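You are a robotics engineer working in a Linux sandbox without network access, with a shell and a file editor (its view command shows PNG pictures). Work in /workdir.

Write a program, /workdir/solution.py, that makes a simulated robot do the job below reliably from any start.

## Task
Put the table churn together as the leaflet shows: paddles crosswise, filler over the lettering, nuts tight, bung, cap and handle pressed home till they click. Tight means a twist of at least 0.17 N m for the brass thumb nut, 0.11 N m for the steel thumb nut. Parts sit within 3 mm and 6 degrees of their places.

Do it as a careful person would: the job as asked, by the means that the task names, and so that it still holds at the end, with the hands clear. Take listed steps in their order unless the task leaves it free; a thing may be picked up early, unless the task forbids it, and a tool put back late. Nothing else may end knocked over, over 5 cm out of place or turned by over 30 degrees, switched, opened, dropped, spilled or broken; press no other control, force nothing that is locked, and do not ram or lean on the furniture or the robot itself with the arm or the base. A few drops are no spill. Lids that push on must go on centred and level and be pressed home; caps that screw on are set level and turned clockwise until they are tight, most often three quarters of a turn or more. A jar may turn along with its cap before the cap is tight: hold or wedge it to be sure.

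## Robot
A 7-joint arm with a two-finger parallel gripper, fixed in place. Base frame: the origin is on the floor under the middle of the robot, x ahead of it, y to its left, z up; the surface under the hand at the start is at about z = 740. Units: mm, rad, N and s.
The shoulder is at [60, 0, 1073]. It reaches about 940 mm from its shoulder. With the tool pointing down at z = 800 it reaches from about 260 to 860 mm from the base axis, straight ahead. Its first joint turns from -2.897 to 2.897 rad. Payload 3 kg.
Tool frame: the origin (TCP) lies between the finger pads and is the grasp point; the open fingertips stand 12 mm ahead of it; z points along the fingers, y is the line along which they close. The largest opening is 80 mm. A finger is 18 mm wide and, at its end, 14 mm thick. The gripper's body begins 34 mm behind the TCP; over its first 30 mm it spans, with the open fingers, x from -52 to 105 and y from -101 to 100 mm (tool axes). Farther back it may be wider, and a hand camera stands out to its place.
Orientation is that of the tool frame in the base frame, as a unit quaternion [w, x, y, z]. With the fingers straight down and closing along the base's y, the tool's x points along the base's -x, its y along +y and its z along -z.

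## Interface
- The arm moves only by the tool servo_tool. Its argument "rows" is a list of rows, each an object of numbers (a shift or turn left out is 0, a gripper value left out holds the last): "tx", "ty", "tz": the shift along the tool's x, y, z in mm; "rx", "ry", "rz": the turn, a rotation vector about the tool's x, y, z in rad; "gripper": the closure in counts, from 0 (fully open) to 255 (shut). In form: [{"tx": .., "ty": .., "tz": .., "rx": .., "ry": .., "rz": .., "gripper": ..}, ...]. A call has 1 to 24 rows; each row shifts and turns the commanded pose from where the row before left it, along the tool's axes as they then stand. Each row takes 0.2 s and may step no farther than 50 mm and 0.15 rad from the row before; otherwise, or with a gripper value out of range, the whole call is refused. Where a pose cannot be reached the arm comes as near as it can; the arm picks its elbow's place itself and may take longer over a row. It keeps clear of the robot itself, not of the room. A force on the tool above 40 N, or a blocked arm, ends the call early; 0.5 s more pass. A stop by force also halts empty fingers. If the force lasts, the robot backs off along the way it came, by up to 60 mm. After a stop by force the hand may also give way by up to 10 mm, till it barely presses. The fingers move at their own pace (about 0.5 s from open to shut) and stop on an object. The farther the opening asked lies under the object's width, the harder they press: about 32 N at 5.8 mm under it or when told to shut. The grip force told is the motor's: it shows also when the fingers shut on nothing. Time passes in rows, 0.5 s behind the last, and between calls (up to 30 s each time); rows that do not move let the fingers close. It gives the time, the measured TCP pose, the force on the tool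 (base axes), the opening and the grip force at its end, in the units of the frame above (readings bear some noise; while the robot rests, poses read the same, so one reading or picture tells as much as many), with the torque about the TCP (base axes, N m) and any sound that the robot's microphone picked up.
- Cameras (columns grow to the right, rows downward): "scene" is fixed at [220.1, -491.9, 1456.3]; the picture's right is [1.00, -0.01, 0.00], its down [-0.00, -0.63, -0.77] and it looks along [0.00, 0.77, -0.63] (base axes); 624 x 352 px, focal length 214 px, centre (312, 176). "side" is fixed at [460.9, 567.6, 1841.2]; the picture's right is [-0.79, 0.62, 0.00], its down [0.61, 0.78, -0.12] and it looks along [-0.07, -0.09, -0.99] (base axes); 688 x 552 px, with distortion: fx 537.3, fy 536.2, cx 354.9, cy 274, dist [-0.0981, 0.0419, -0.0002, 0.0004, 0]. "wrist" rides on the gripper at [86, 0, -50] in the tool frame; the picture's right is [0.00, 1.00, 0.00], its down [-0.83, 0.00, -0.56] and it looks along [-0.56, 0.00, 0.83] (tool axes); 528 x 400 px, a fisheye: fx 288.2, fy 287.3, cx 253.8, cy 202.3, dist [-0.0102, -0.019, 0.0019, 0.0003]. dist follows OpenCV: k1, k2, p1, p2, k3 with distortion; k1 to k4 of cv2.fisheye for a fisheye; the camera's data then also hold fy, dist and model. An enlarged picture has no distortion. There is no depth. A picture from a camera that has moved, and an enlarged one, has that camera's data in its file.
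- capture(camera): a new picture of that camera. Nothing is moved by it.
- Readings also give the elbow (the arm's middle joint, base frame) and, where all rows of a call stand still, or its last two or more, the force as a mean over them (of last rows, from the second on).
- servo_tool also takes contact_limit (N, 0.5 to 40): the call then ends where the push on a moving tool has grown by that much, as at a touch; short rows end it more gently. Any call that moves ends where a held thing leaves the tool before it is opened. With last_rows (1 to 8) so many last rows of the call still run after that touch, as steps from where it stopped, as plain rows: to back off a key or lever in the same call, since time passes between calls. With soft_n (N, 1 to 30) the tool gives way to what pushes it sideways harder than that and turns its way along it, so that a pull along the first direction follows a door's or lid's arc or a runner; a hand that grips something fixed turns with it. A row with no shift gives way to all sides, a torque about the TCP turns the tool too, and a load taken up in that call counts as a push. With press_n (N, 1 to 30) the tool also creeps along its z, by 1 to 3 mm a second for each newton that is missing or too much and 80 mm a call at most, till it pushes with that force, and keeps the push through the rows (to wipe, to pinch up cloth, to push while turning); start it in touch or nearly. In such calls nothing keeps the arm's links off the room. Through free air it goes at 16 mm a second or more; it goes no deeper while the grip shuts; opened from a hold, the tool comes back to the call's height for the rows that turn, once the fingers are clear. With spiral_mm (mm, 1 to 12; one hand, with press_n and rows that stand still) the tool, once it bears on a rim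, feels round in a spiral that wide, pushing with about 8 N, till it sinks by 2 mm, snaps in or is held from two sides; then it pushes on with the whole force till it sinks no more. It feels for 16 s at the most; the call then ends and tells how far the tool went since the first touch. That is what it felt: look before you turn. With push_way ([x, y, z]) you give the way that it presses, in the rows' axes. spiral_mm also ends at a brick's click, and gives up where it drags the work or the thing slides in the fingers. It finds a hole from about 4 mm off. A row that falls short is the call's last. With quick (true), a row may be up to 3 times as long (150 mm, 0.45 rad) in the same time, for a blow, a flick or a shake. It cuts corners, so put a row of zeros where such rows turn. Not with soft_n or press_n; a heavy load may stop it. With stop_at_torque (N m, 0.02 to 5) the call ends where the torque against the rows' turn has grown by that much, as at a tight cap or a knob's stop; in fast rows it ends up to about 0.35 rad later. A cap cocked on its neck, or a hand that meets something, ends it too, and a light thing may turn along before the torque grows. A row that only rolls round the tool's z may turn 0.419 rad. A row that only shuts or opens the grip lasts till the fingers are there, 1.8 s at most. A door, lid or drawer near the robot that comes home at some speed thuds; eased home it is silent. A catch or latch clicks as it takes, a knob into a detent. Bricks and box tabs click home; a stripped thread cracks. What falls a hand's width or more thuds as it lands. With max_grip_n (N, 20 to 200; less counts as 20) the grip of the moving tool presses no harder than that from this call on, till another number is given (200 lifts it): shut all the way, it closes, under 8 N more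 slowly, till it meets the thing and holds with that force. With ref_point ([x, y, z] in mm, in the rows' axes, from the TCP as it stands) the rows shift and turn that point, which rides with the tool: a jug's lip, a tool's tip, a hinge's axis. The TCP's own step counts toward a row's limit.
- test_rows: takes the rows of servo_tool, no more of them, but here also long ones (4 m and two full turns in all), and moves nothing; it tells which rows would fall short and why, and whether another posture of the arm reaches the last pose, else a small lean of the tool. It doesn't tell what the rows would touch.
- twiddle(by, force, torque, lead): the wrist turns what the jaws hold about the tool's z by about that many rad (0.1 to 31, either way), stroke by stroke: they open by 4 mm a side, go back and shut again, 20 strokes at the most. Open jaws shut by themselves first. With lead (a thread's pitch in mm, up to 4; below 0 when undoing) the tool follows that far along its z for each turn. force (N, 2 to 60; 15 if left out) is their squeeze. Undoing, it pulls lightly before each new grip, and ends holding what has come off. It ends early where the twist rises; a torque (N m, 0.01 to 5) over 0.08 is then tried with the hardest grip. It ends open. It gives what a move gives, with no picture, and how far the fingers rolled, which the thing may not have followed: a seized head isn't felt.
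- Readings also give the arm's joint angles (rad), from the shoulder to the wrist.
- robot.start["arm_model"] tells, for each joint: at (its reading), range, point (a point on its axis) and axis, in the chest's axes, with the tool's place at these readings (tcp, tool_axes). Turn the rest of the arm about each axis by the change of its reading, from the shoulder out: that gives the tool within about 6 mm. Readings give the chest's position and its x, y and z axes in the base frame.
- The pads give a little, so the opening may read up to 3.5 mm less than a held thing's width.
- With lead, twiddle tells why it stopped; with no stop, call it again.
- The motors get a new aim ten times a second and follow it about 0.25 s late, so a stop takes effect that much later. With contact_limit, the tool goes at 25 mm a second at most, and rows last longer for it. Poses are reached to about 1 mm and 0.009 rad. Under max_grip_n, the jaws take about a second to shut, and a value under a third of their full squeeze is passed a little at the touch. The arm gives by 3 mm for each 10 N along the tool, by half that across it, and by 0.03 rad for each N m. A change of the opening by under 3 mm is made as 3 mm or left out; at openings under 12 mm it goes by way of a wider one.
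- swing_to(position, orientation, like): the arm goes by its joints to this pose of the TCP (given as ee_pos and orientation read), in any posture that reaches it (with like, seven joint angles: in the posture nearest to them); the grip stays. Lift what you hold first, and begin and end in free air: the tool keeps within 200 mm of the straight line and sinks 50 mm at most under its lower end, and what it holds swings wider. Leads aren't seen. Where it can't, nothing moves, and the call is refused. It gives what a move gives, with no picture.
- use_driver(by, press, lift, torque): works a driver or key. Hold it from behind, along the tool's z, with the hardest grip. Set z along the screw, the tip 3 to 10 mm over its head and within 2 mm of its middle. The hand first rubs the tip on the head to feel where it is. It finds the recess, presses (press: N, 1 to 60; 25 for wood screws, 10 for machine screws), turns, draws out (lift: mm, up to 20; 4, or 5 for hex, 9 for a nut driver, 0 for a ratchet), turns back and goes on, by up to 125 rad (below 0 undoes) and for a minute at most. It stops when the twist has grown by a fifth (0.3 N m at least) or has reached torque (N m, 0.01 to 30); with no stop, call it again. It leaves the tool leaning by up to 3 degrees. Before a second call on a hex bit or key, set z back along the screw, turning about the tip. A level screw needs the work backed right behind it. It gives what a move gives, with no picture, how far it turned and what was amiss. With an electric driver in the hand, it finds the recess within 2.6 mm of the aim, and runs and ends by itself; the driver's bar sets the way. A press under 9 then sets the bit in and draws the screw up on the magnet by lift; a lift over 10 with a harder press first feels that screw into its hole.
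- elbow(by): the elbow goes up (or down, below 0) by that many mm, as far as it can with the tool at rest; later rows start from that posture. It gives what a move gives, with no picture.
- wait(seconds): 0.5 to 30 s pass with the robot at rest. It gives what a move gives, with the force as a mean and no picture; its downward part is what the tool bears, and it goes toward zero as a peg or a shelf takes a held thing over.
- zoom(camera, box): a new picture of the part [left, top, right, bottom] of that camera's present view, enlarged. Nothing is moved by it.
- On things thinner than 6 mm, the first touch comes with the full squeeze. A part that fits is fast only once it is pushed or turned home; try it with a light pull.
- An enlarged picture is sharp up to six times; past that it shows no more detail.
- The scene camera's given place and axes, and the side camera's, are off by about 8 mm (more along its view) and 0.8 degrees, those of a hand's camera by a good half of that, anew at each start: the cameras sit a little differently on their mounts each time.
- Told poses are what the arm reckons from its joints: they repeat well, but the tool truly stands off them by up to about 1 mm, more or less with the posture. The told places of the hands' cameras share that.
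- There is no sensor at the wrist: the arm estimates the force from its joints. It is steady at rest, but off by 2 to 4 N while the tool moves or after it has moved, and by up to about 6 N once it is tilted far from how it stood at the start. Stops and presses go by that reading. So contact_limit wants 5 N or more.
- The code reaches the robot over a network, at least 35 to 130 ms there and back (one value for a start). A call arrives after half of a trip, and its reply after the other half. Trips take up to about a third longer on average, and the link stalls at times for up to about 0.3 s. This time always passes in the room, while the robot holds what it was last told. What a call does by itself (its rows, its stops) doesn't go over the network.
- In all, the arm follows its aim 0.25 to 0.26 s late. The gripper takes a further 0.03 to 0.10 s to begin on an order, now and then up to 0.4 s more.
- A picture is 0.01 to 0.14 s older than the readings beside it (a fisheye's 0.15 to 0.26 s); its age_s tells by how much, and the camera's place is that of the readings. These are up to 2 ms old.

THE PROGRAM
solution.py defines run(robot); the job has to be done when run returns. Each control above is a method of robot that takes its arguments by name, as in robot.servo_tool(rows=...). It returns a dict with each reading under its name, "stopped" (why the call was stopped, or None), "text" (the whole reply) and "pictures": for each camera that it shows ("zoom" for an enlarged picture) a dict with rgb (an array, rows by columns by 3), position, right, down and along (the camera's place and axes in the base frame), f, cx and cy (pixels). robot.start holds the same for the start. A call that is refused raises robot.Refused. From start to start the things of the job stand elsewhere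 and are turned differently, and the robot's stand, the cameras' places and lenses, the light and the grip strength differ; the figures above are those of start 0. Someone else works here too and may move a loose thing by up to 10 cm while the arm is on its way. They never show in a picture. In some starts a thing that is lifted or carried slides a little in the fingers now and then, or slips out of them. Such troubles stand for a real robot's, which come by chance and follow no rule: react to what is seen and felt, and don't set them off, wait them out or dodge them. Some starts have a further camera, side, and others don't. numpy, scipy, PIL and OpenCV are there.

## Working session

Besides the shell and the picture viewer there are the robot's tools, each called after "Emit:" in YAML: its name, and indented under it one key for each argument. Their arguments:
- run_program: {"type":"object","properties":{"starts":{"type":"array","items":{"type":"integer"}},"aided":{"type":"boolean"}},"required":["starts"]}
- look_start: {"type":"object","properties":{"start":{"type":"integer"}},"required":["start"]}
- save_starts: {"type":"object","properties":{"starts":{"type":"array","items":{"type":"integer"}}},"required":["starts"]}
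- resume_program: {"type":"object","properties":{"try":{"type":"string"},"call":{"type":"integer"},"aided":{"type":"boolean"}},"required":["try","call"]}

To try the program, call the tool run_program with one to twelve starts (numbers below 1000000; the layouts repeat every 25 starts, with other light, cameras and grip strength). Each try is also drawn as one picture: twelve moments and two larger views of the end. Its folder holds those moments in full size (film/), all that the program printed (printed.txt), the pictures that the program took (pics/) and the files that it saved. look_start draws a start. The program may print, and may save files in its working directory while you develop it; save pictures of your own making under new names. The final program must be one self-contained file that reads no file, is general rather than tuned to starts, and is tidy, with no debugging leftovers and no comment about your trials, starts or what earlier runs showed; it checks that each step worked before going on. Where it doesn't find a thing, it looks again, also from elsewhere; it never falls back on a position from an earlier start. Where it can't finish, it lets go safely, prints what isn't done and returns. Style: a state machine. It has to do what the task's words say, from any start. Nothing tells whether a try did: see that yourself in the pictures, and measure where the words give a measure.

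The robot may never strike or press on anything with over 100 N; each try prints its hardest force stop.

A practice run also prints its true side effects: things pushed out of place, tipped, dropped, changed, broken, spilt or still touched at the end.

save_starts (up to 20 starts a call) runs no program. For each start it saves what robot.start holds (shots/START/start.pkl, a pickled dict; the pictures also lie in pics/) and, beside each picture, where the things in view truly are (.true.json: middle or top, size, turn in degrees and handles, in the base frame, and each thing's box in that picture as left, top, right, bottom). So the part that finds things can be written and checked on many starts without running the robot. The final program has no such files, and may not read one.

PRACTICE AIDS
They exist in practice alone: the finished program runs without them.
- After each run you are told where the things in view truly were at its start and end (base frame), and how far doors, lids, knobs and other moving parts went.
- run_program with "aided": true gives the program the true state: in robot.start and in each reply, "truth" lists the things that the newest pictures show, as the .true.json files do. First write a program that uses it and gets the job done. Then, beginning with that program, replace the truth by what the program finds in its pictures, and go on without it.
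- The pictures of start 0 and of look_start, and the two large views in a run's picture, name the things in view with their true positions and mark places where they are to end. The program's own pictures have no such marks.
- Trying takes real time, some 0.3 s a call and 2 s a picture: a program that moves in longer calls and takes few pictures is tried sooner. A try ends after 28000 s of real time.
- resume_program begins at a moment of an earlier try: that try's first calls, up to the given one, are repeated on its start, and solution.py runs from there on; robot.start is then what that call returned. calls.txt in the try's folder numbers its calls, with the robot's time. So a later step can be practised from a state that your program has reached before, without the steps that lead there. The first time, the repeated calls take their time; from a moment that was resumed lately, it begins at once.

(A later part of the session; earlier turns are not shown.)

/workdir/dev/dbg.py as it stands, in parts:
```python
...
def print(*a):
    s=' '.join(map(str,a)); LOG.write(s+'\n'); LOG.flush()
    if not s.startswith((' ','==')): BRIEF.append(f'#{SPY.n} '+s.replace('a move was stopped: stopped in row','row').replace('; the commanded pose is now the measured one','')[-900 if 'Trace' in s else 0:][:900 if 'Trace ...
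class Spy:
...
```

View /tmp/m.png

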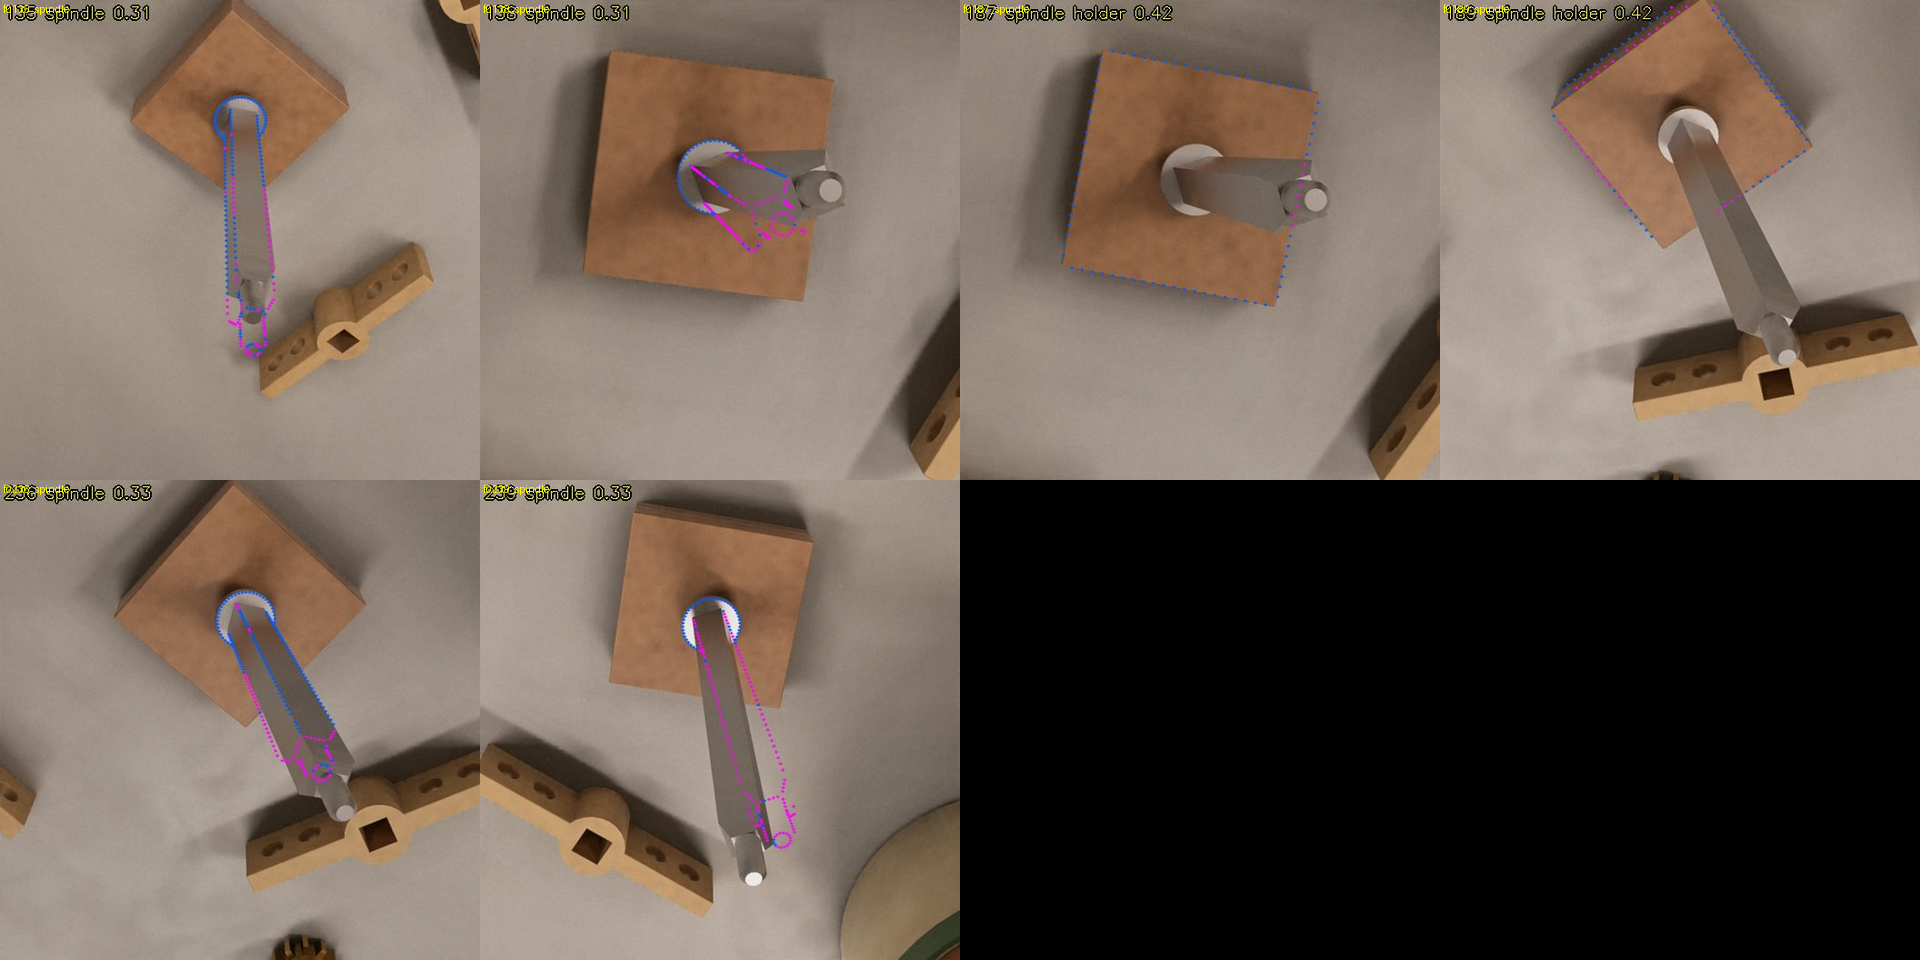

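```bash
cd /workdir; for s in 2 10 17 18 19; do echo "--- $s"; awk '/== mount \[(bung|cap|handle|wheel)\]/{f=1; print $3} /== (check|recover)/{f=0} f' runs/029_start$s/log.txt | grep -E "^\[|contact_limit|press_n" | sed -E "s/ +#[0-9]+ servo_tool \{'contact_limit': //; s/M=\[[^]]*\]//; s/stopped in row/r/; s/TOUCH//; s/F=\[[^]]*\]//; s/w=[0-9.]+//" | tr -s ' ' | tr '\n' ' ' | sed 's/\[\([a-z]\)/\n[\1/g'; echo; grep -E "check (bung|cap|handle|wheel|pinion|steel)" runs/029_start$s/log.txt | head -6 | tr -s ' ' | tr '\n' ';'; echo; done
```

```text
--- 2

[bung] 7.0} p=[567.9, 411.2, 870.8] r 10:  14.0} p=[567.8, 410.7, 870.5] r 11:  20.0} p=[567.5, 410.2, 863.6] {'heard': 'snap'} r 19:  
[cap] 7.0} p=[493.6, 396.8, 905.0] r 18:  14.0} p=[494.1, 396.8, 905.0] r 11:  20.0} p=[495.6, 399.2, 903.3] {'heard': 'snap'} r 15:  
[wheel] 7.0} p=[462.4, 431.1, 883.9] r 20:  
[handle] 7.0} p=[463.7, 406.5, 922.2] r 24:  14.0} p=[464.1, 406.1, 921.9] r 10:  20.0} p=[464.5, 406.6, 918.9] {'heard': 'snap'} r 16:  
 check bung [0.36 0.03 0.29] yaw 0.0 tilt 0.5; check pinion [0.66 0.88 0.38] yaw -0.0 tilt 0.3; check cap [1.54 0.04 1.66] yaw 0.0 tilt 0.6; check wheel [ 0.49 -0.1 1.15] yaw 0.4 tilt 0.2; check steel nut [-0.68 0.54 0.44] yaw 0.0 tilt 0.3; check handle [ 0.53 0.8 -0.03] yaw 0.0 tilt 0.2;
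--- 10

[bung] 7.0} p=[530.1, 355.6, 870.8] r 8:  14.0} p=[529.5, 355.2, 870.3] r 11:  20.0} p=[529.5, 355.0, 863.8] {'heard': 'snap'} r 16:  
[cap] 7.0} p=[565.4, 362.3, 905.2] r 19:  14.0} p=[565.3, 362.6, 904.0] {'heard': 'snap'} r 14:  
[wheel] 7.0} p=[611.3, 374.0, 887.5] r 23:  
[handle] 
[handle] 7.0} p=[552.7, 358.3, 922.1] r 23:  14.0} p=[552.6, 358.7, 921.0] {'heard': 'snap'} r 12:  
 check bung [ 0.39 -0.29 -0.58] yaw -0.0 tilt 0.6; check pinion [-1.2 -0.93 -0.1 ] yaw 0.3 tilt 0.4; check cap [0.93 0.88 0.3 ] yaw -0.0 tilt 1.2; check wheel [ 0.85 -0.13 0.26] yaw -0.7 tilt 0.1; check steel nut [-0.53 0.23 -0.5 ] yaw -0.0 tilt 0.3; check handle [-0.18 -0.2 -1.51] yaw -0.0 tilt 0.7;
--- 17

[bung] 7.0} p=[566.3, 354.9, 870.9] r 9:  14.0} p=[566.1, 354.7, 870.7] r 11:  20.0} p=[565.6, 354.1, 863.6] {'heard': 'snap'} r 18:  
[cap] 7.0} p=[591.0, 381.4, 905.4] r 18:  14.0} p=[591.0, 381.3, 904.0] {'heard': 'snap'} r 13:  
[wheel] 7.0} p=[620.4, 416.4, 884.8] r 23:  
[handle] 7.0} p=[612.0, 390.6, 921.7] r 24:  14.0} p=[612.6, 390.3, 921.6] r 11:  20.0} p=[613.5, 391.0, 920.9] {'heard': 'snap'} r 16:  
 check bung [ 0.68 0.22 -0.54] yaw -0.0 tilt 0.6; check pinion [0.08 0.42 0.12] yaw -0.4 tilt 0.1; check cap [-0.4 0.82 0.49] yaw -0.0 tilt 0.1; check wheel [ 0.1 -0.05 0.43] yaw -0.2 tilt 0.0; check steel nut [-0.37 0.06 -0.8 ] yaw 0.0 tilt 0.5; check handle [-0.56 -0.47 -0.37] yaw 0.0 tilt 0.5;
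--- 18

[bung] 7.0} p=[519.7, 309.1, 871.2] r 10:  14.0} p=[519.1, 308.7, 869.0] r 12:  20.0} p=[519.2, 308.8, 863.7] {'heard': 'snap'} r 12:  
[cap] 7.0} p=[542.0, 339.9, 905.6] r 18:  14.0} p=[542.8, 339.8, 905.5] r 12:  20.0} p=[544.1, 340.9, 904.2] {'heard': 'snap'} r 16:  
[cap] 
 check bung [ 0.15 -0.12 0.21] yaw -0.0 tilt 0.4; check pinion [0.29 0.56 0.97] yaw -0.4 tilt 0.2; check cap [2.85 1.17 1.96] yaw 0.0 tilt 1.3; check cap [2.88 1.36 1.54] yaw 0.0 tilt 1.7; check cap [2.91 1.04 1.62] yaw 0.0 tilt 1.4; check cap [2.86 1.51 1.84] yaw 0.0 tilt 1.5;
--- 19

[bung] 7.0} p=[603.4, 301.7, 870.6] r 11:  14.0} p=[602.6, 301.5, 864.8] {'heard': 'snap'} r 14:  
[cap] 7.0} p=[573.7, 325.6, 905.4] r 19:  14.0} p=[573.3, 325.4, 905.5] r 13:  20.0} p=[575.3, 326.8, 903.6] {'heard': 'snap'} r 16:  
[wheel] 7.0} p=[537.4, 351.6, 888.5] r 18:  7.0} p=[537.5, 351.5, 888.4] r 8:  7.0} p=[537.3, 351.4, 888.2] r 9:  7.0} p=[537.5, 351.5, 888.3] r 8:  
[wheel] 7.0} p=[537.1, 352.9, 890.3] r 19:  
[handle] 7.0} p=[540.1, 329.4, 922.6] r 23:  14.0} p=[540.1, 329.3, 921.2] {'heard': 'snap'} r 11:  
 check bung [-0.36 0.28 0.15] yaw -0.0 tilt 0.8; check pinion [ 1. -1.02 -0.14] yaw -1.6 tilt 0.1; check cap [0.93 1.56 0.45] yaw 0.0 tilt 0.4; check wheel [0.33 0.37 0.84] yaw 0.5 tilt 0.4; check steel nut [ 0.02 -0.51 -0.56] yaw 0.0 tilt 0.2; check handle [-0.07 -0.11 -0.4 ] yaw -0.0 tilt 0.3;
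```

```bash
cd /workdir; ls; wc -l src/*; ls runs | tail -20; cat src/p0_base.py src/p3_arm.py
```

```text
chk.py
dev
mont.py
pics
runs
shots
solution.py
src
start0
summ.py
  109 src/p0_base.py
  297 src/p1_shapes.py
  198 src/p2_vision.py
  254 src/p3_arm.py
  129 src/p4_parts.py
  146 src/p5_table.py
  853 src/p6_job.py
 1986 total
027_start12
027_start13
027_start14
027_start15
027_start16
027_start7
027_start8
027_start9
028_start10
028_start15
028_start2
028_start7
028_start8
028_start9
029_start10
029_start17
029_start18
029_start19
029_start2
029_start8
"""Puts the table churn together in the leaflet's order, with the wrist camera as the only eye.

Every part has an edge model that is fitted to enlarged pictures: on the table, in the hand and
on the churn.  A state machine takes each part through find, pick, mount, secure and check.
Units are mm, rad, N and s.  A pose is a 4 x 4 matrix; a part's z axis points up when it is mounted.
"""
import copy
from contextlib import suppress
from dataclasses import dataclass
from enum import Enum, auto
from functools import lru_cache
from itertools import islice, product

import cv2
import numpy as np
from scipy.ndimage import gaussian_filter1d
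from scipy.optimize import linear_sum_assignment
from scipy.spatial import cKDTree
from scipy.spatial.transform import Rotation

TABLE = 740.0
X, Y, Z = np.eye(3)
QUARTER = np.pi / 2


class Trouble(Exception):
    """A step didn't go as planned."""


# ---------------------------------------------------------------- poses

def rotation(vector):
    return cv2.Rodrigues(np.asarray(vector, float))[0]


def rotation_vector(axes):
    return cv2.Rodrigues(np.ascontiguousarray(axes))[0].ravel()


def squared_up(axes):
    """The nearest true rotation."""
    u, _, vt = np.linalg.svd(np.asarray(axes, float))
    return u @ vt


def pose(place=(0, 0, 0), axes=np.eye(3)):
    result = np.eye(4)
    result[:3, :3], result[:3, 3] = axes, place
    return result


def rigid(frame):
    """The frame without the rounding errors that long chains of products pile up."""
    return pose(frame[:3, 3], squared_up(frame[:3, :3]))


def turn(axis, angle):
    return pose(axes=rotation(axis * angle))


def standing(place, yaw):
    return pose(place, rotation(Z * yaw))


def inverse(frame):
    return pose(-frame[:3, 3] @ frame[:3, :3], frame[:3, :3].T)


def apply(frame, points):
    return np.asarray(points, float) @ frame[:3, :3].T + frame[:3, 3]


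def shifted(frame, shift):
    return pose(frame[:3, 3] + shift, frame[:3, :3])


def spun(frame, angle):
    """The frame turned about the vertical through its origin."""
    return pose(frame[:3, 3], rotation(Z * angle) @ frame[:3, :3])


def yaw_of(frame):
    return np.arctan2(frame[1, 0] - frame[0, 1], frame[0, 0] + frame[1, 1])


def tilt_of(frame):
    return np.arccos(np.clip(frame[2, 2], -1, 1))


def wrapped(angle, period=2 * np.pi):
    return (angle + period / 2) % period - period / 2


def unit(vector):
    return vector / (np.linalg.norm(vector, axis=-1, keepdims=True) + 1e-12)


def heading(angle):
    return np.array([np.cos(angle), np.sin(angle), 0.0])


def around(count, span=2 * np.pi):
    return np.arange(count) * span / count


def spaced(low, high, pitch):
    return np.linspace(low, high, int(np.ceil(abs(high - low) / pitch)) + 1)


# ---------------------------------------------------------------- the arm

SHOULDER = np.array([60.0, 0.0, 1073.0])
UPPER_ARM, FOREARM, FULL_STRETCH, EASY_STRETCH = 326.6, 392.8, 712.0, 700.0
TWIST_RANGE = (-2.0, 3.57)
DOWN = turn(Y, np.pi)
OPEN, TIPS = 80.0, 12.0
UPPER_HAND = (Block((20, 94), (-18, 18), (-90, -45)), Block((94, 107), (-18, 18), (-90, -60)),
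              Block((-52, -20), (-50, 50), (-100, -45)), Block((-62, 62), (-104, 104), (-150, -100)))


def bearing(point):
    return np.arctan2(point[1] - SHOULDER[1], point[0] - SHOULDER[0])


def distance_out(point):
    return np.hypot(point[0] - SHOULDER[0], point[1] - SHOULDER[1])


def place_at(angle, distance, z=TABLE):
    return SHOULDER * (1, 1, 0) + distance * heading(angle) + z * Z


def pointing_down(place, yaw, lean=0.0):
    """A tool pose; at yaw = bearing the camera is on the robot's side, and a lean lowers it."""
    return standing(place, yaw) @ turn(Y, -lean) @ DOWN


def arm_points(tool):
    """Flange, wrist and elbow with the elbow up, and the bend between forearm and tool."""
    along = tool[:3, 2]
    flange = tool[:3, 3] - 207 * along
    out = heading(bearing(flange))
    wrist = flange - 88 * unit(np.cross(along, np.cross(Z, out)))
    span = np.linalg.norm(wrist - SHOULDER)
    slope = np.arcsin((wrist[2] - SHOULDER[2]) / span)
    slope -= np.arccos(min(1, (span ** 2 + FOREARM ** 2 - UPPER_ARM ** 2) / (2 * span * FOREARM)))
    elbow = wrist - FOREARM * (np.cos(slope) * out + np.sin(slope) * Z)
    return flange, wrist, elbow, slope - 0.21 - np.arctan2(along[2], along @ out)


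def stretch(tool):
    return np.linalg.norm(arm_points(tool)[1] - SHOULDER)


def to_polar(tool):
    """Bearing, distance, height, twist about the vertical and the two tilts of a tool pose."""
    place = tool[:3, 3]
    axes = (turn(Z, -bearing(place)) @ tool @ DOWN)[:3, :3]
    tilt = unit(np.cross(Z, axes[:, 2])) * tilt_of(axes)
    twist = wrapped(yaw_of(rotation(-tilt) @ axes) - np.mean(TWIST_RANGE)) + np.mean(TWIST_RANGE)
    return np.array([bearing(place), distance_out(place), place[2], twist, *tilt[:2]])


def from_polar(polar):
    angle, distance, z, twist, *tilt = polar
    return standing(place_at(angle, distance, z), angle) @ pose(axes=rotation([*tilt, 0])) @ turn(Z, twist) @ DOWN


def in_reach(tool, limit=FULL_STRETCH):
    return (270 < stretch(tool) <= limit and arm_points(tool)[3] > -0.42
            and TWIST_RANGE[0] < to_polar(tool)[3] < TWIST_RANGE[1])


def drawn_in(tool, limit):
    """The pose moved toward the shoulder's axis as far as the arm is too short for it."""
    for _ in range(3):
        tool = shifted(tool, -max(stretch(tool) - limit, 0) * heading(bearing(tool[:3, 3])))
    return tool


def arc(start, goal, limit):
    """The way round the shoulder from start to goal."""
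    a, b = to_polar(start), to_polar(goal)
    b[0] = a[0] + wrapped(b[0] - a[0])
    return lambda share: drawn_in(from_polar(a + share * (b - a)), limit)


def straight(start, goal):
    swing = rotation_vector(start[:3, :3].T @ goal[:3, :3])
    return lambda share: pose(start[:3, 3] + share * (goal[:3, 3] - start[:3, 3]), start[:3, :3] @ rotation(share * swing))


def gap(a, b):
    """Distance and angle between two poses."""
    return np.linalg.norm(a[:3, 3] - b[:3, 3]), np.linalg.norm(rotation_vector(a[:3, :3].T @ b[:3, :3]))


def rows_through(poses):
    steps = [inverse(a) @ b for a, b in zip(poses, poses[1:])]
    return [dict(zip(('tx', 'ty', 'tz', 'rx', 'ry', 'rz'), map(float, (*s[:3, 3], *rotation_vector(s[:3, :3])))))
            for s in steps]


def grip_row(opening):
    return {'gripper': round(255 * (1 - min(opening, OPEN) / OPEN))}


@lru_cache(maxsize=None)
def hand_boxes(opening):
    return np.array([(b.x, b.y, b.z) for b in (*hand_shape(opening).solids, *UPPER_HAND)], float)


def height_over_table(tool, opening):
    return tool[2, 3] + (hand_boxes(round(opening)) * tool[2, :3, None]).min(2).sum(1).min() - TABLE


def clearance(tool, opening, cloud, load=None):
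    """The least distance of hand, wrist and load from the obstacle points and the table, up to 22 mm."""
    boxes, least = hand_boxes(round(opening)), height_over_table(tool, opening) + 1
    if load is not None:
        boxes = np.concatenate([boxes, [np.c_[load.min(0), load.max(0)]]])
        least = min(least, apply(tool, load)[:, 2].min() - TABLE)
    local = apply(inverse(tool), cloud)
    for axis, low, high in zip(range(3), boxes[..., 0].min(0), boxes[..., 1].max(0)):
        local = local[abs(local[:, axis] - (low + high) / 2) < (high - low) / 2 + 22]
    outside = np.maximum(np.maximum(boxes[..., 0] - local[:, None], local[:, None] - boxes[..., 1]), 0)
    least = min(least, np.sqrt((outside ** 2).sum(2).min(initial=22 ** 2)))
    joints = [tool[:3, 3] - 150 * tool[:3, 2], *arm_points(tool)[:3]] if least > 0 else []
    for a, b, radius in zip(joints, joints[1:], (55, 65, 75)):
        high = cloud[cloud[:, 2] > min(a[2], b[2]) - radius - 22] - a
        share = np.clip(high @ (b - a) / ((b - a) @ (b - a)), 0, 1)[:, None]
        least = min(least, np.linalg.norm(high - share * (b - a), axis=1).min(initial=1e3) - radius)
    return least


class Arm:
    """Moves the robot and takes its pictures."""

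    def __init__(self, robot):
        self.robot, self.clicks = robot, 0
        self.lens = robot.start['pictures']['wrist']
        self._note(robot.start)
        self.told_mount = inverse(self.tool) @ self._camera(self.lens)
        if 'arm_model' in robot.start:
            axes = squared_up(np.array(robot.start['arm_model']['tool_axes']) @ robot.start['chest axes']).T
            self.told_mount = inverse(pose(self.tool[:3, 3], axes)) @ self._camera(self.lens)
        self.mount = self.told_mount.copy()

    @staticmethod
    def _camera(picture):
        return pose(picture['position'], squared_up([picture['right'], picture['down'], picture['along']]).T)

    def _note(self, reply):
        w, x, y, z = reply['orientation']
        self.reply, self.tool = reply, pose(reply['ee_pos'], Rotation.from_quat([x, y, z, w]).as_matrix())
        self.opening = reply['grip_width']
        self.clicks += 'snap' in str(reply.get('heard')) or 'click' in str(reply.get('heard'))

    def call(self, control, **arguments):
        try:
            self._note(getattr(self.robot, control)(**arguments))
        except self.robot.Refused as refusal:
            raise Trouble(f'{control} was refused: {refusal}') from refusal
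        return self.reply

    def grip(self, opening):
        self.call('servo_tool', rows=[grip_row(opening), {}])

    def spin(self, start, angle, opening):
        """One stroke on a free-running nut: back to the start, shut, turn clockwise and open."""
        count, back = int(np.ceil(angle / 0.4)), yaw_of(inverse(self.tool) @ start)
        rows = [{'rz': float(back / count)}] * count + rows_through([self.tool @ turn(Z, back), start])
        rows += [{}, grip_row(0)] + [{'rz': float(angle / count)}] * count + [{}, {}, grip_row(opening)]
        if stopped := self.call('servo_tool', rows=rows)['stopped']:
            raise Trouble(f'the nut was not turned: {stopped}')

    def follow(self, path, speed=42.0, rest=1):
        """Runs along a path in free air, easing in and out; speed is in mm a row."""
        shares = np.linspace(0, 1, 17)
        poses = [path(share) for share in shares]
        costs = np.cumsum([0] + [max(np.divide(gap(a, b), (speed, 0.13))) + 1e-6 for a, b in zip(poses, poses[1:])])
        calls = int(np.ceil(costs[-1] / 17))
        paces = np.r_[0, 0.25, 0.6, np.ones(max(0, int(np.ceil(costs[-1] / calls - 1.7)))), 0.6, 0.25]
        for index in range(calls):
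            marks = np.interp((index + paces.cumsum() / paces.sum()) / calls * costs[-1], costs, shares)
            stopped = self.call('servo_tool', rows=rows_through([path(mark) for mark in marks]) + [{}] * rest)['stopped']
            if stopped:
                raise Trouble(f'a move was stopped: {stopped}')

    def move(self, goal, speed=20.0, rest=3):
        """Goes straight to the goal; after a full rest it has to be there."""
        for _ in range(2):
            self.follow(straight(self.tool, goal), speed, rest)
            if rest < 3 or max(np.divide(gap(self.tool, goal), (3.5, 0.035))) < 1:
                return
        raise Trouble('the arm fell short of its goal')

    def lift_elbow(self):
        if abs(self.reply['joint angles'][2]) > 0.6:
            self.call('elbow', by=60.0)

    def swing(self, goal):
        """Goes by the joints, high over the table, into the plain posture with the elbow up, if there is a way."""
        angle, _, _, twist, *_ = to_polar(goal)
        x, y, z, w = Rotation.from_matrix(goal[:3, :3]).as_quat().tolist()
        with suppress(Trouble):
            self.call('swing_to', position=goal[:3, 3].tolist(), orientation=[w, x, y, z],
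                      like=[float(angle), 0.3, 0.0, 1.9, 0.0, 1.0, float(-twist)])

    def travel(self, goal, cloud, load=None):
        """Goes up, across and down, no higher than the obstacles ask."""
        limit = max(EASY_STRETCH, min(stretch(self.tool), 718), stretch(goal))
        for height in max(self.tool[2, 3], goal[2, 3]) + np.arange(0, 320, 20):
            a, b = (shifted(end, (height - end[2, 3]) * Z) for end in (self.tool, goal))
            across = arc(a, b, limit)
            count = int(max(np.divide(gap(a, b), (14, 0.12)))) + 2
            if all(clearance(across(share), self.opening, cloud, load) > 12 for share in np.linspace(0, 1, count)):
                break
        for end in (across(0), across(1)):
            if max(np.divide(gap(self.tool, end), (2, 0.02))) > 1 and gap(end, goal)[0] > 8:
                self.follow(arc(self.tool, end, limit))
                self.lift_elbow()
        self.follow(arc(self.tool, goal, limit + 1), rest=3)
        self.lift_elbow()
        if max(np.divide(gap(self.tool, goal), (15, 0.08))) > 1:
            raise Trouble('the arm does not get there')

    def feel(self, goal, limit=7.0, step=1.0):
        """Creeps toward the goal and tells whether it touched something on the way."""
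        count = max(1, int(np.ceil(max(np.divide(gap(self.tool, goal), (step, 0.02))))))
        path = straight(self.tool, goal)
        rows = rows_through([path(share) for share in np.linspace(0, 1, count + 1)])
        for end in range((count - 1) % 24 + 1, count + 1, 24):
            if self.call('servo_tool', rows=rows[max(0, end - 24):end], contact_limit=limit)['stopped']:
                return True
        return False

    def push(self):
        """Pushes straight down, harder each time, till a click has been heard."""
        for force in (14.0, 20.0, 26.0, 32.0):
            if not self.clicks:
                depth = 9 + 0.6 * force
                self.feel(shifted(self.tool, -depth * Z), force, depth / 23)

    def viewpoint(self, target, distance, yaw, slant):
        """The tool pose that looks at the target from that far, slanted so much from the vertical."""
        tool = pointing_down(target, yaw, slant - tilt_of(self.mount))
        return shifted(tool, target - apply(tool @ self.mount, distance * Z))

    def look(self, points=None, load=None):
        """An enlarged picture that takes in the points, or the widest one; a load is a shape and its pose in the hand."""
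        frame, size, middle = np.array(self.lens['rgb'].shape[1::-1]), 380.0, np.array([self.lens['cx'], self.lens['cy']])
        if points is not None:
            seen = apply(inverse(self.tool @ self.mount), points)
            off_axis = np.arctan2(np.linalg.norm(seen[:, :2], axis=1), seen[:, 2])
            pixels = np.clip(middle + self.lens['f'] * off_axis[:, None] * unit(seen[:, :2]), 0, frame)
            size, middle = np.clip(np.ptp(pixels, axis=0).max(), 88, size), (pixels.min(0) + pixels.max(0)) / 2
        corner = np.clip(middle - size / 2, 0, frame - size)
        picture = self.robot.zoom(camera='wrist', box=[float(v) for v in (*corner, *(corner + size))])['pictures']['zoom']
        self.tool = pose(self.tool[:3, 3], (self._camera(picture) @ inverse(self.told_mount))[:3, :3])
        return View(picture, self.tool, self.opening, self.mount, load)
```

```bash
cd /workdir; cat src/p4_parts.py
```

```text
# ---------------------------------------------------------------- the parts and the leaflet's steps

@dataclass
class Pinch:
    """The line or face on which a leaning hand may take a part; with no axis to close along, it is round there."""
    low: tuple
    high: tuple
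    width: float
    axis: np.ndarray = None
    play: float = 0.0       # how far off that axis the fingers may close on an upright part
    floor: float = 0.0      # the height of the part's own shoulder that the fingertips have to clear

    def points(self):
        return np.array(list(product(*[spaced(a, b, 1) for a, b in zip(self.low, self.high)])))


@dataclass(eq=False)
class Kind:
    """A sort of part and how it is gripped, in its own axes."""
    name: str
    shape: Shape
    tint: tuple             # of its main body, against the table's colour
    area: float             # that it covers on the table
    symmetry: int = 0       # how often it matches itself in a turn; 0 if it is round
    width: float = 0.0      # between the fingers, for a grip from straight above
    grip: tuple = (0, 0)    # (x, z) of the tool's point in that grip
    grip_turns: int = 24    # how many ways round the fingers may take it so
    pinches: tuple = ()
    falls: tuple = ()       # (pitch, roll) of the other attitudes in which it comes to rest
    likeness: tuple = ()    # changes of pose after which it looks nearly the same

    def turns(self, count):
        """So many turns to the full circle, as far as they differ for this kind."""
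        return around(max(1, count // self.symmetry), 2 * np.pi / self.symmetry) if self.symmetry else np.zeros(1)


def round_kind(name, shape, tint, area, width, grip, waist, falls, likeness=()):
    pinch = Pinch((0, 0, waist[0]), (0, 0, waist[1]), width)
    return Kind(name, shape, tint, area, 0, width, (0, grip), 24, (pinch,), falls, likeness)


def nut_kind(name, radius, height, tint, area, grip):
    return round_kind(name, nut_shape(radius, height), tint, area, round(2 * radius - 0.6, 1), grip, (3, height),
                      (ON_SIDE, ON_HEAD), (pose(height * Z) @ turn(X, np.pi),))


PALE_WOOD, DARK_WOOD, BRASS, STEEL = (0.16, 0.3, -0.1), (0.46, 0.32, -0.9), (0.25, 0.65, -0.5), (0.03, 0.03, -0.4)
ON_SIDE, ON_HEAD = (QUARTER, 0), (np.pi, 0)
CROCK = Kind('crock', crock_shape(), (0.5, 0.42, -0.9), 14000, 2)
HOLDER = Kind('spindle holder', holder_shape(), (0.3, 0.28, -0.45), 3700, 4)
SPINDLE = Kind('spindle', spindle_shape(), STEEL, 1500, 4, 10, (0, 128), 4,
               (Pinch((0, -5, 110), (0, 5, 130), 10, X), Pinch((-5, 0, 110), (5, 0, 130), 10, Y)), ((1.61, 0),))
PADDLE = Kind('paddle', paddle_shape(), PALE_WOOD, 1300, 2, 24, (0, 22), 2,
              (Pinch((0, 0, 6), (0, 0, 24), 24, Y, 0.5),
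               *[Pinch((26 * side, 0, 0), (50 * side, 0, 24), 8, Y) for side in (-1, 1)],
               *[Pinch((26 * side, -4, 12), (50 * side, 4, 12), 24, Z) for side in (-1, 1)]),
              ((QUARTER, QUARTER), (QUARTER, QUARTER + 0.16), (QUARTER, QUARTER - 0.16), ON_SIDE))
LID = Kind('lid', lid_shape(), PALE_WOOD, 13500, 1, 26, (30, 21.5), 2,
           (*[Pinch((15 * side, 0, 10), (35 * side, 0, BAR_TOP), 26, Y, 0, DISC_TOP) for side in (-1, 1)],
            Pinch((0, POST_Y, 24), (0, POST_Y, 41), 8, None, 0, BAR_TOP)))
WHEEL = Kind('wheel', wheel_shape(), (0.8, 0.15, -1.0), 3600, 1, 20, (0, 22), 2,
             (Pinch((0, 0, 8), (0, 0, WHEEL_HUB), 20, Y, 0.5, 6.5),), (), tuple(turn(Z, a) for a in around(4)[1:]))
PINION = Kind('pinion', pinion_shape(), BRASS, 600, 4, 21, (0, 22), 24,
              (Pinch((0, 0, 0), (0, 0, 8), 28.4), Pinch((0, 0, 9), (0, 0, 20), 21, None, 0, 8)),
              (ON_SIDE, (1.85, 0), ON_HEAD), (turn(Z, -np.pi / 6), turn(Z, np.pi / 6)))
BRASS_NUT = nut_kind('brass nut', 11.45, 14, BRASS, 420, 16)
STEEL_NUT = nut_kind('steel nut', 10.45, 12, STEEL, 370, 15)
COLLAR = round_kind('collar', collar_shape(), DARK_WOOD, 550, 25.8, 15, (0, 14), (ON_SIDE,))
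BUNG = round_kind('bung', bung_shape(), PALE_WOOD, 680, 29, 24, (8, 23), (ON_SIDE, ON_HEAD))
CAP = round_kind('cap', cap_shape(), (0.2, 0.1, -1.3), 280, 18, 16, (0, 13.5), (ON_SIDE, ON_HEAD))
HANDLE = round_kind('handle', handle_shape(), DARK_WOOD, 800, 21, 35, (24, 37), ((1.46, 0),))
STUD = stud_shape()


@dataclass(eq=False)
class Thing:
    kind: Kind
    frame: np.ndarray
    mounted: bool = False
    slack: float = 0.0      # the turns that a nut can still make freely

    @property
    def place(self):
        return self.frame[:3, 3]

    @property
    def cloud(self):
        return apply(self.frame, self.kind.shape.cloud)


class Finish(Enum):
    REST = auto()       # set down on its seat
    SLIDE = auto()      # let go on the spindle, to slide down to its seat
    PRESS = auto()      # pressed home till it clicks
    RUN_DOWN = auto()   # turned till it nearly bears, so that the lid stays level
    TIGHTEN = auto()    # turned till it is tight, and its fellow after it


@dataclass
class Step:
    """A part goes to its seat on a base; it meets peg or hole at the height entry, both in the base's axes."""
    name: str
    kind: Kind
    base: Kind
    seat: tuple
    entry: float
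    finish: Finish = Finish.REST
    proud: float = 0.0      # how far over its seat the fingers leave it
    torque: float = 0.0


HOLDER_FLOOR, FOOT, LID_SEAT = 4.3, 8.0, 100.0
STEPS = (
    Step('spindle', SPINDLE, CROCK, (0, 0, FOOT), BEARING_TOP),
    Step('first paddle', PADDLE, SPINDLE, (0, 0, FLANGE[1]), SPINDLE_LENGTH, Finish.SLIDE, 79),
    Step('collar', COLLAR, SPINDLE, (0, 0, FLANGE[1] + 24), SPINDLE_LENGTH, Finish.SLIDE, 62),
    Step('second paddle', PADDLE, SPINDLE, (0, 0, FLANGE[1] + 38), SPINDLE_LENGTH, Finish.SLIDE, 41),
    Step('lid', LID, CROCK, (0, 0, LID_SEAT), FOOT + SPINDLE_LENGTH),
    Step('first brass nut', BRASS_NUT, LID, (STUD_X, 0, LUG_TOP), STUD_TOP - LID_SEAT, Finish.RUN_DOWN, 6.2),
    Step('second brass nut', BRASS_NUT, LID, (-STUD_X, 0, LUG_TOP), STUD_TOP - LID_SEAT, Finish.TIGHTEN, 6.2, 0.17),
    Step('bung', BUNG, LID, (0, FILLER_Y, 0), DISC_TOP, Finish.PRESS, 5),
    Step('pinion', PINION, SPINDLE, (0, 0, LID_SEAT + BAR_TOP - FOOT), SPINDLE_LENGTH),
    Step('cap', CAP, SPINDLE, (0, 0, 140), SPINDLE_LENGTH, Finish.PRESS, 2),
    Step('wheel', WHEEL, LID, (0, POST_Y, POST_BOSS), POST_TOP),
    Step('steel nut', STEEL_NUT, LID, (0, POST_Y, 43), POST_TOP, Finish.TIGHTEN, 6.2, 0.11),
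    Step('handle', HANDLE, WHEEL, (CRANK_X, 0, CRANK_BOSS), CRANK_TOP, Finish.PRESS, 1),
)
```

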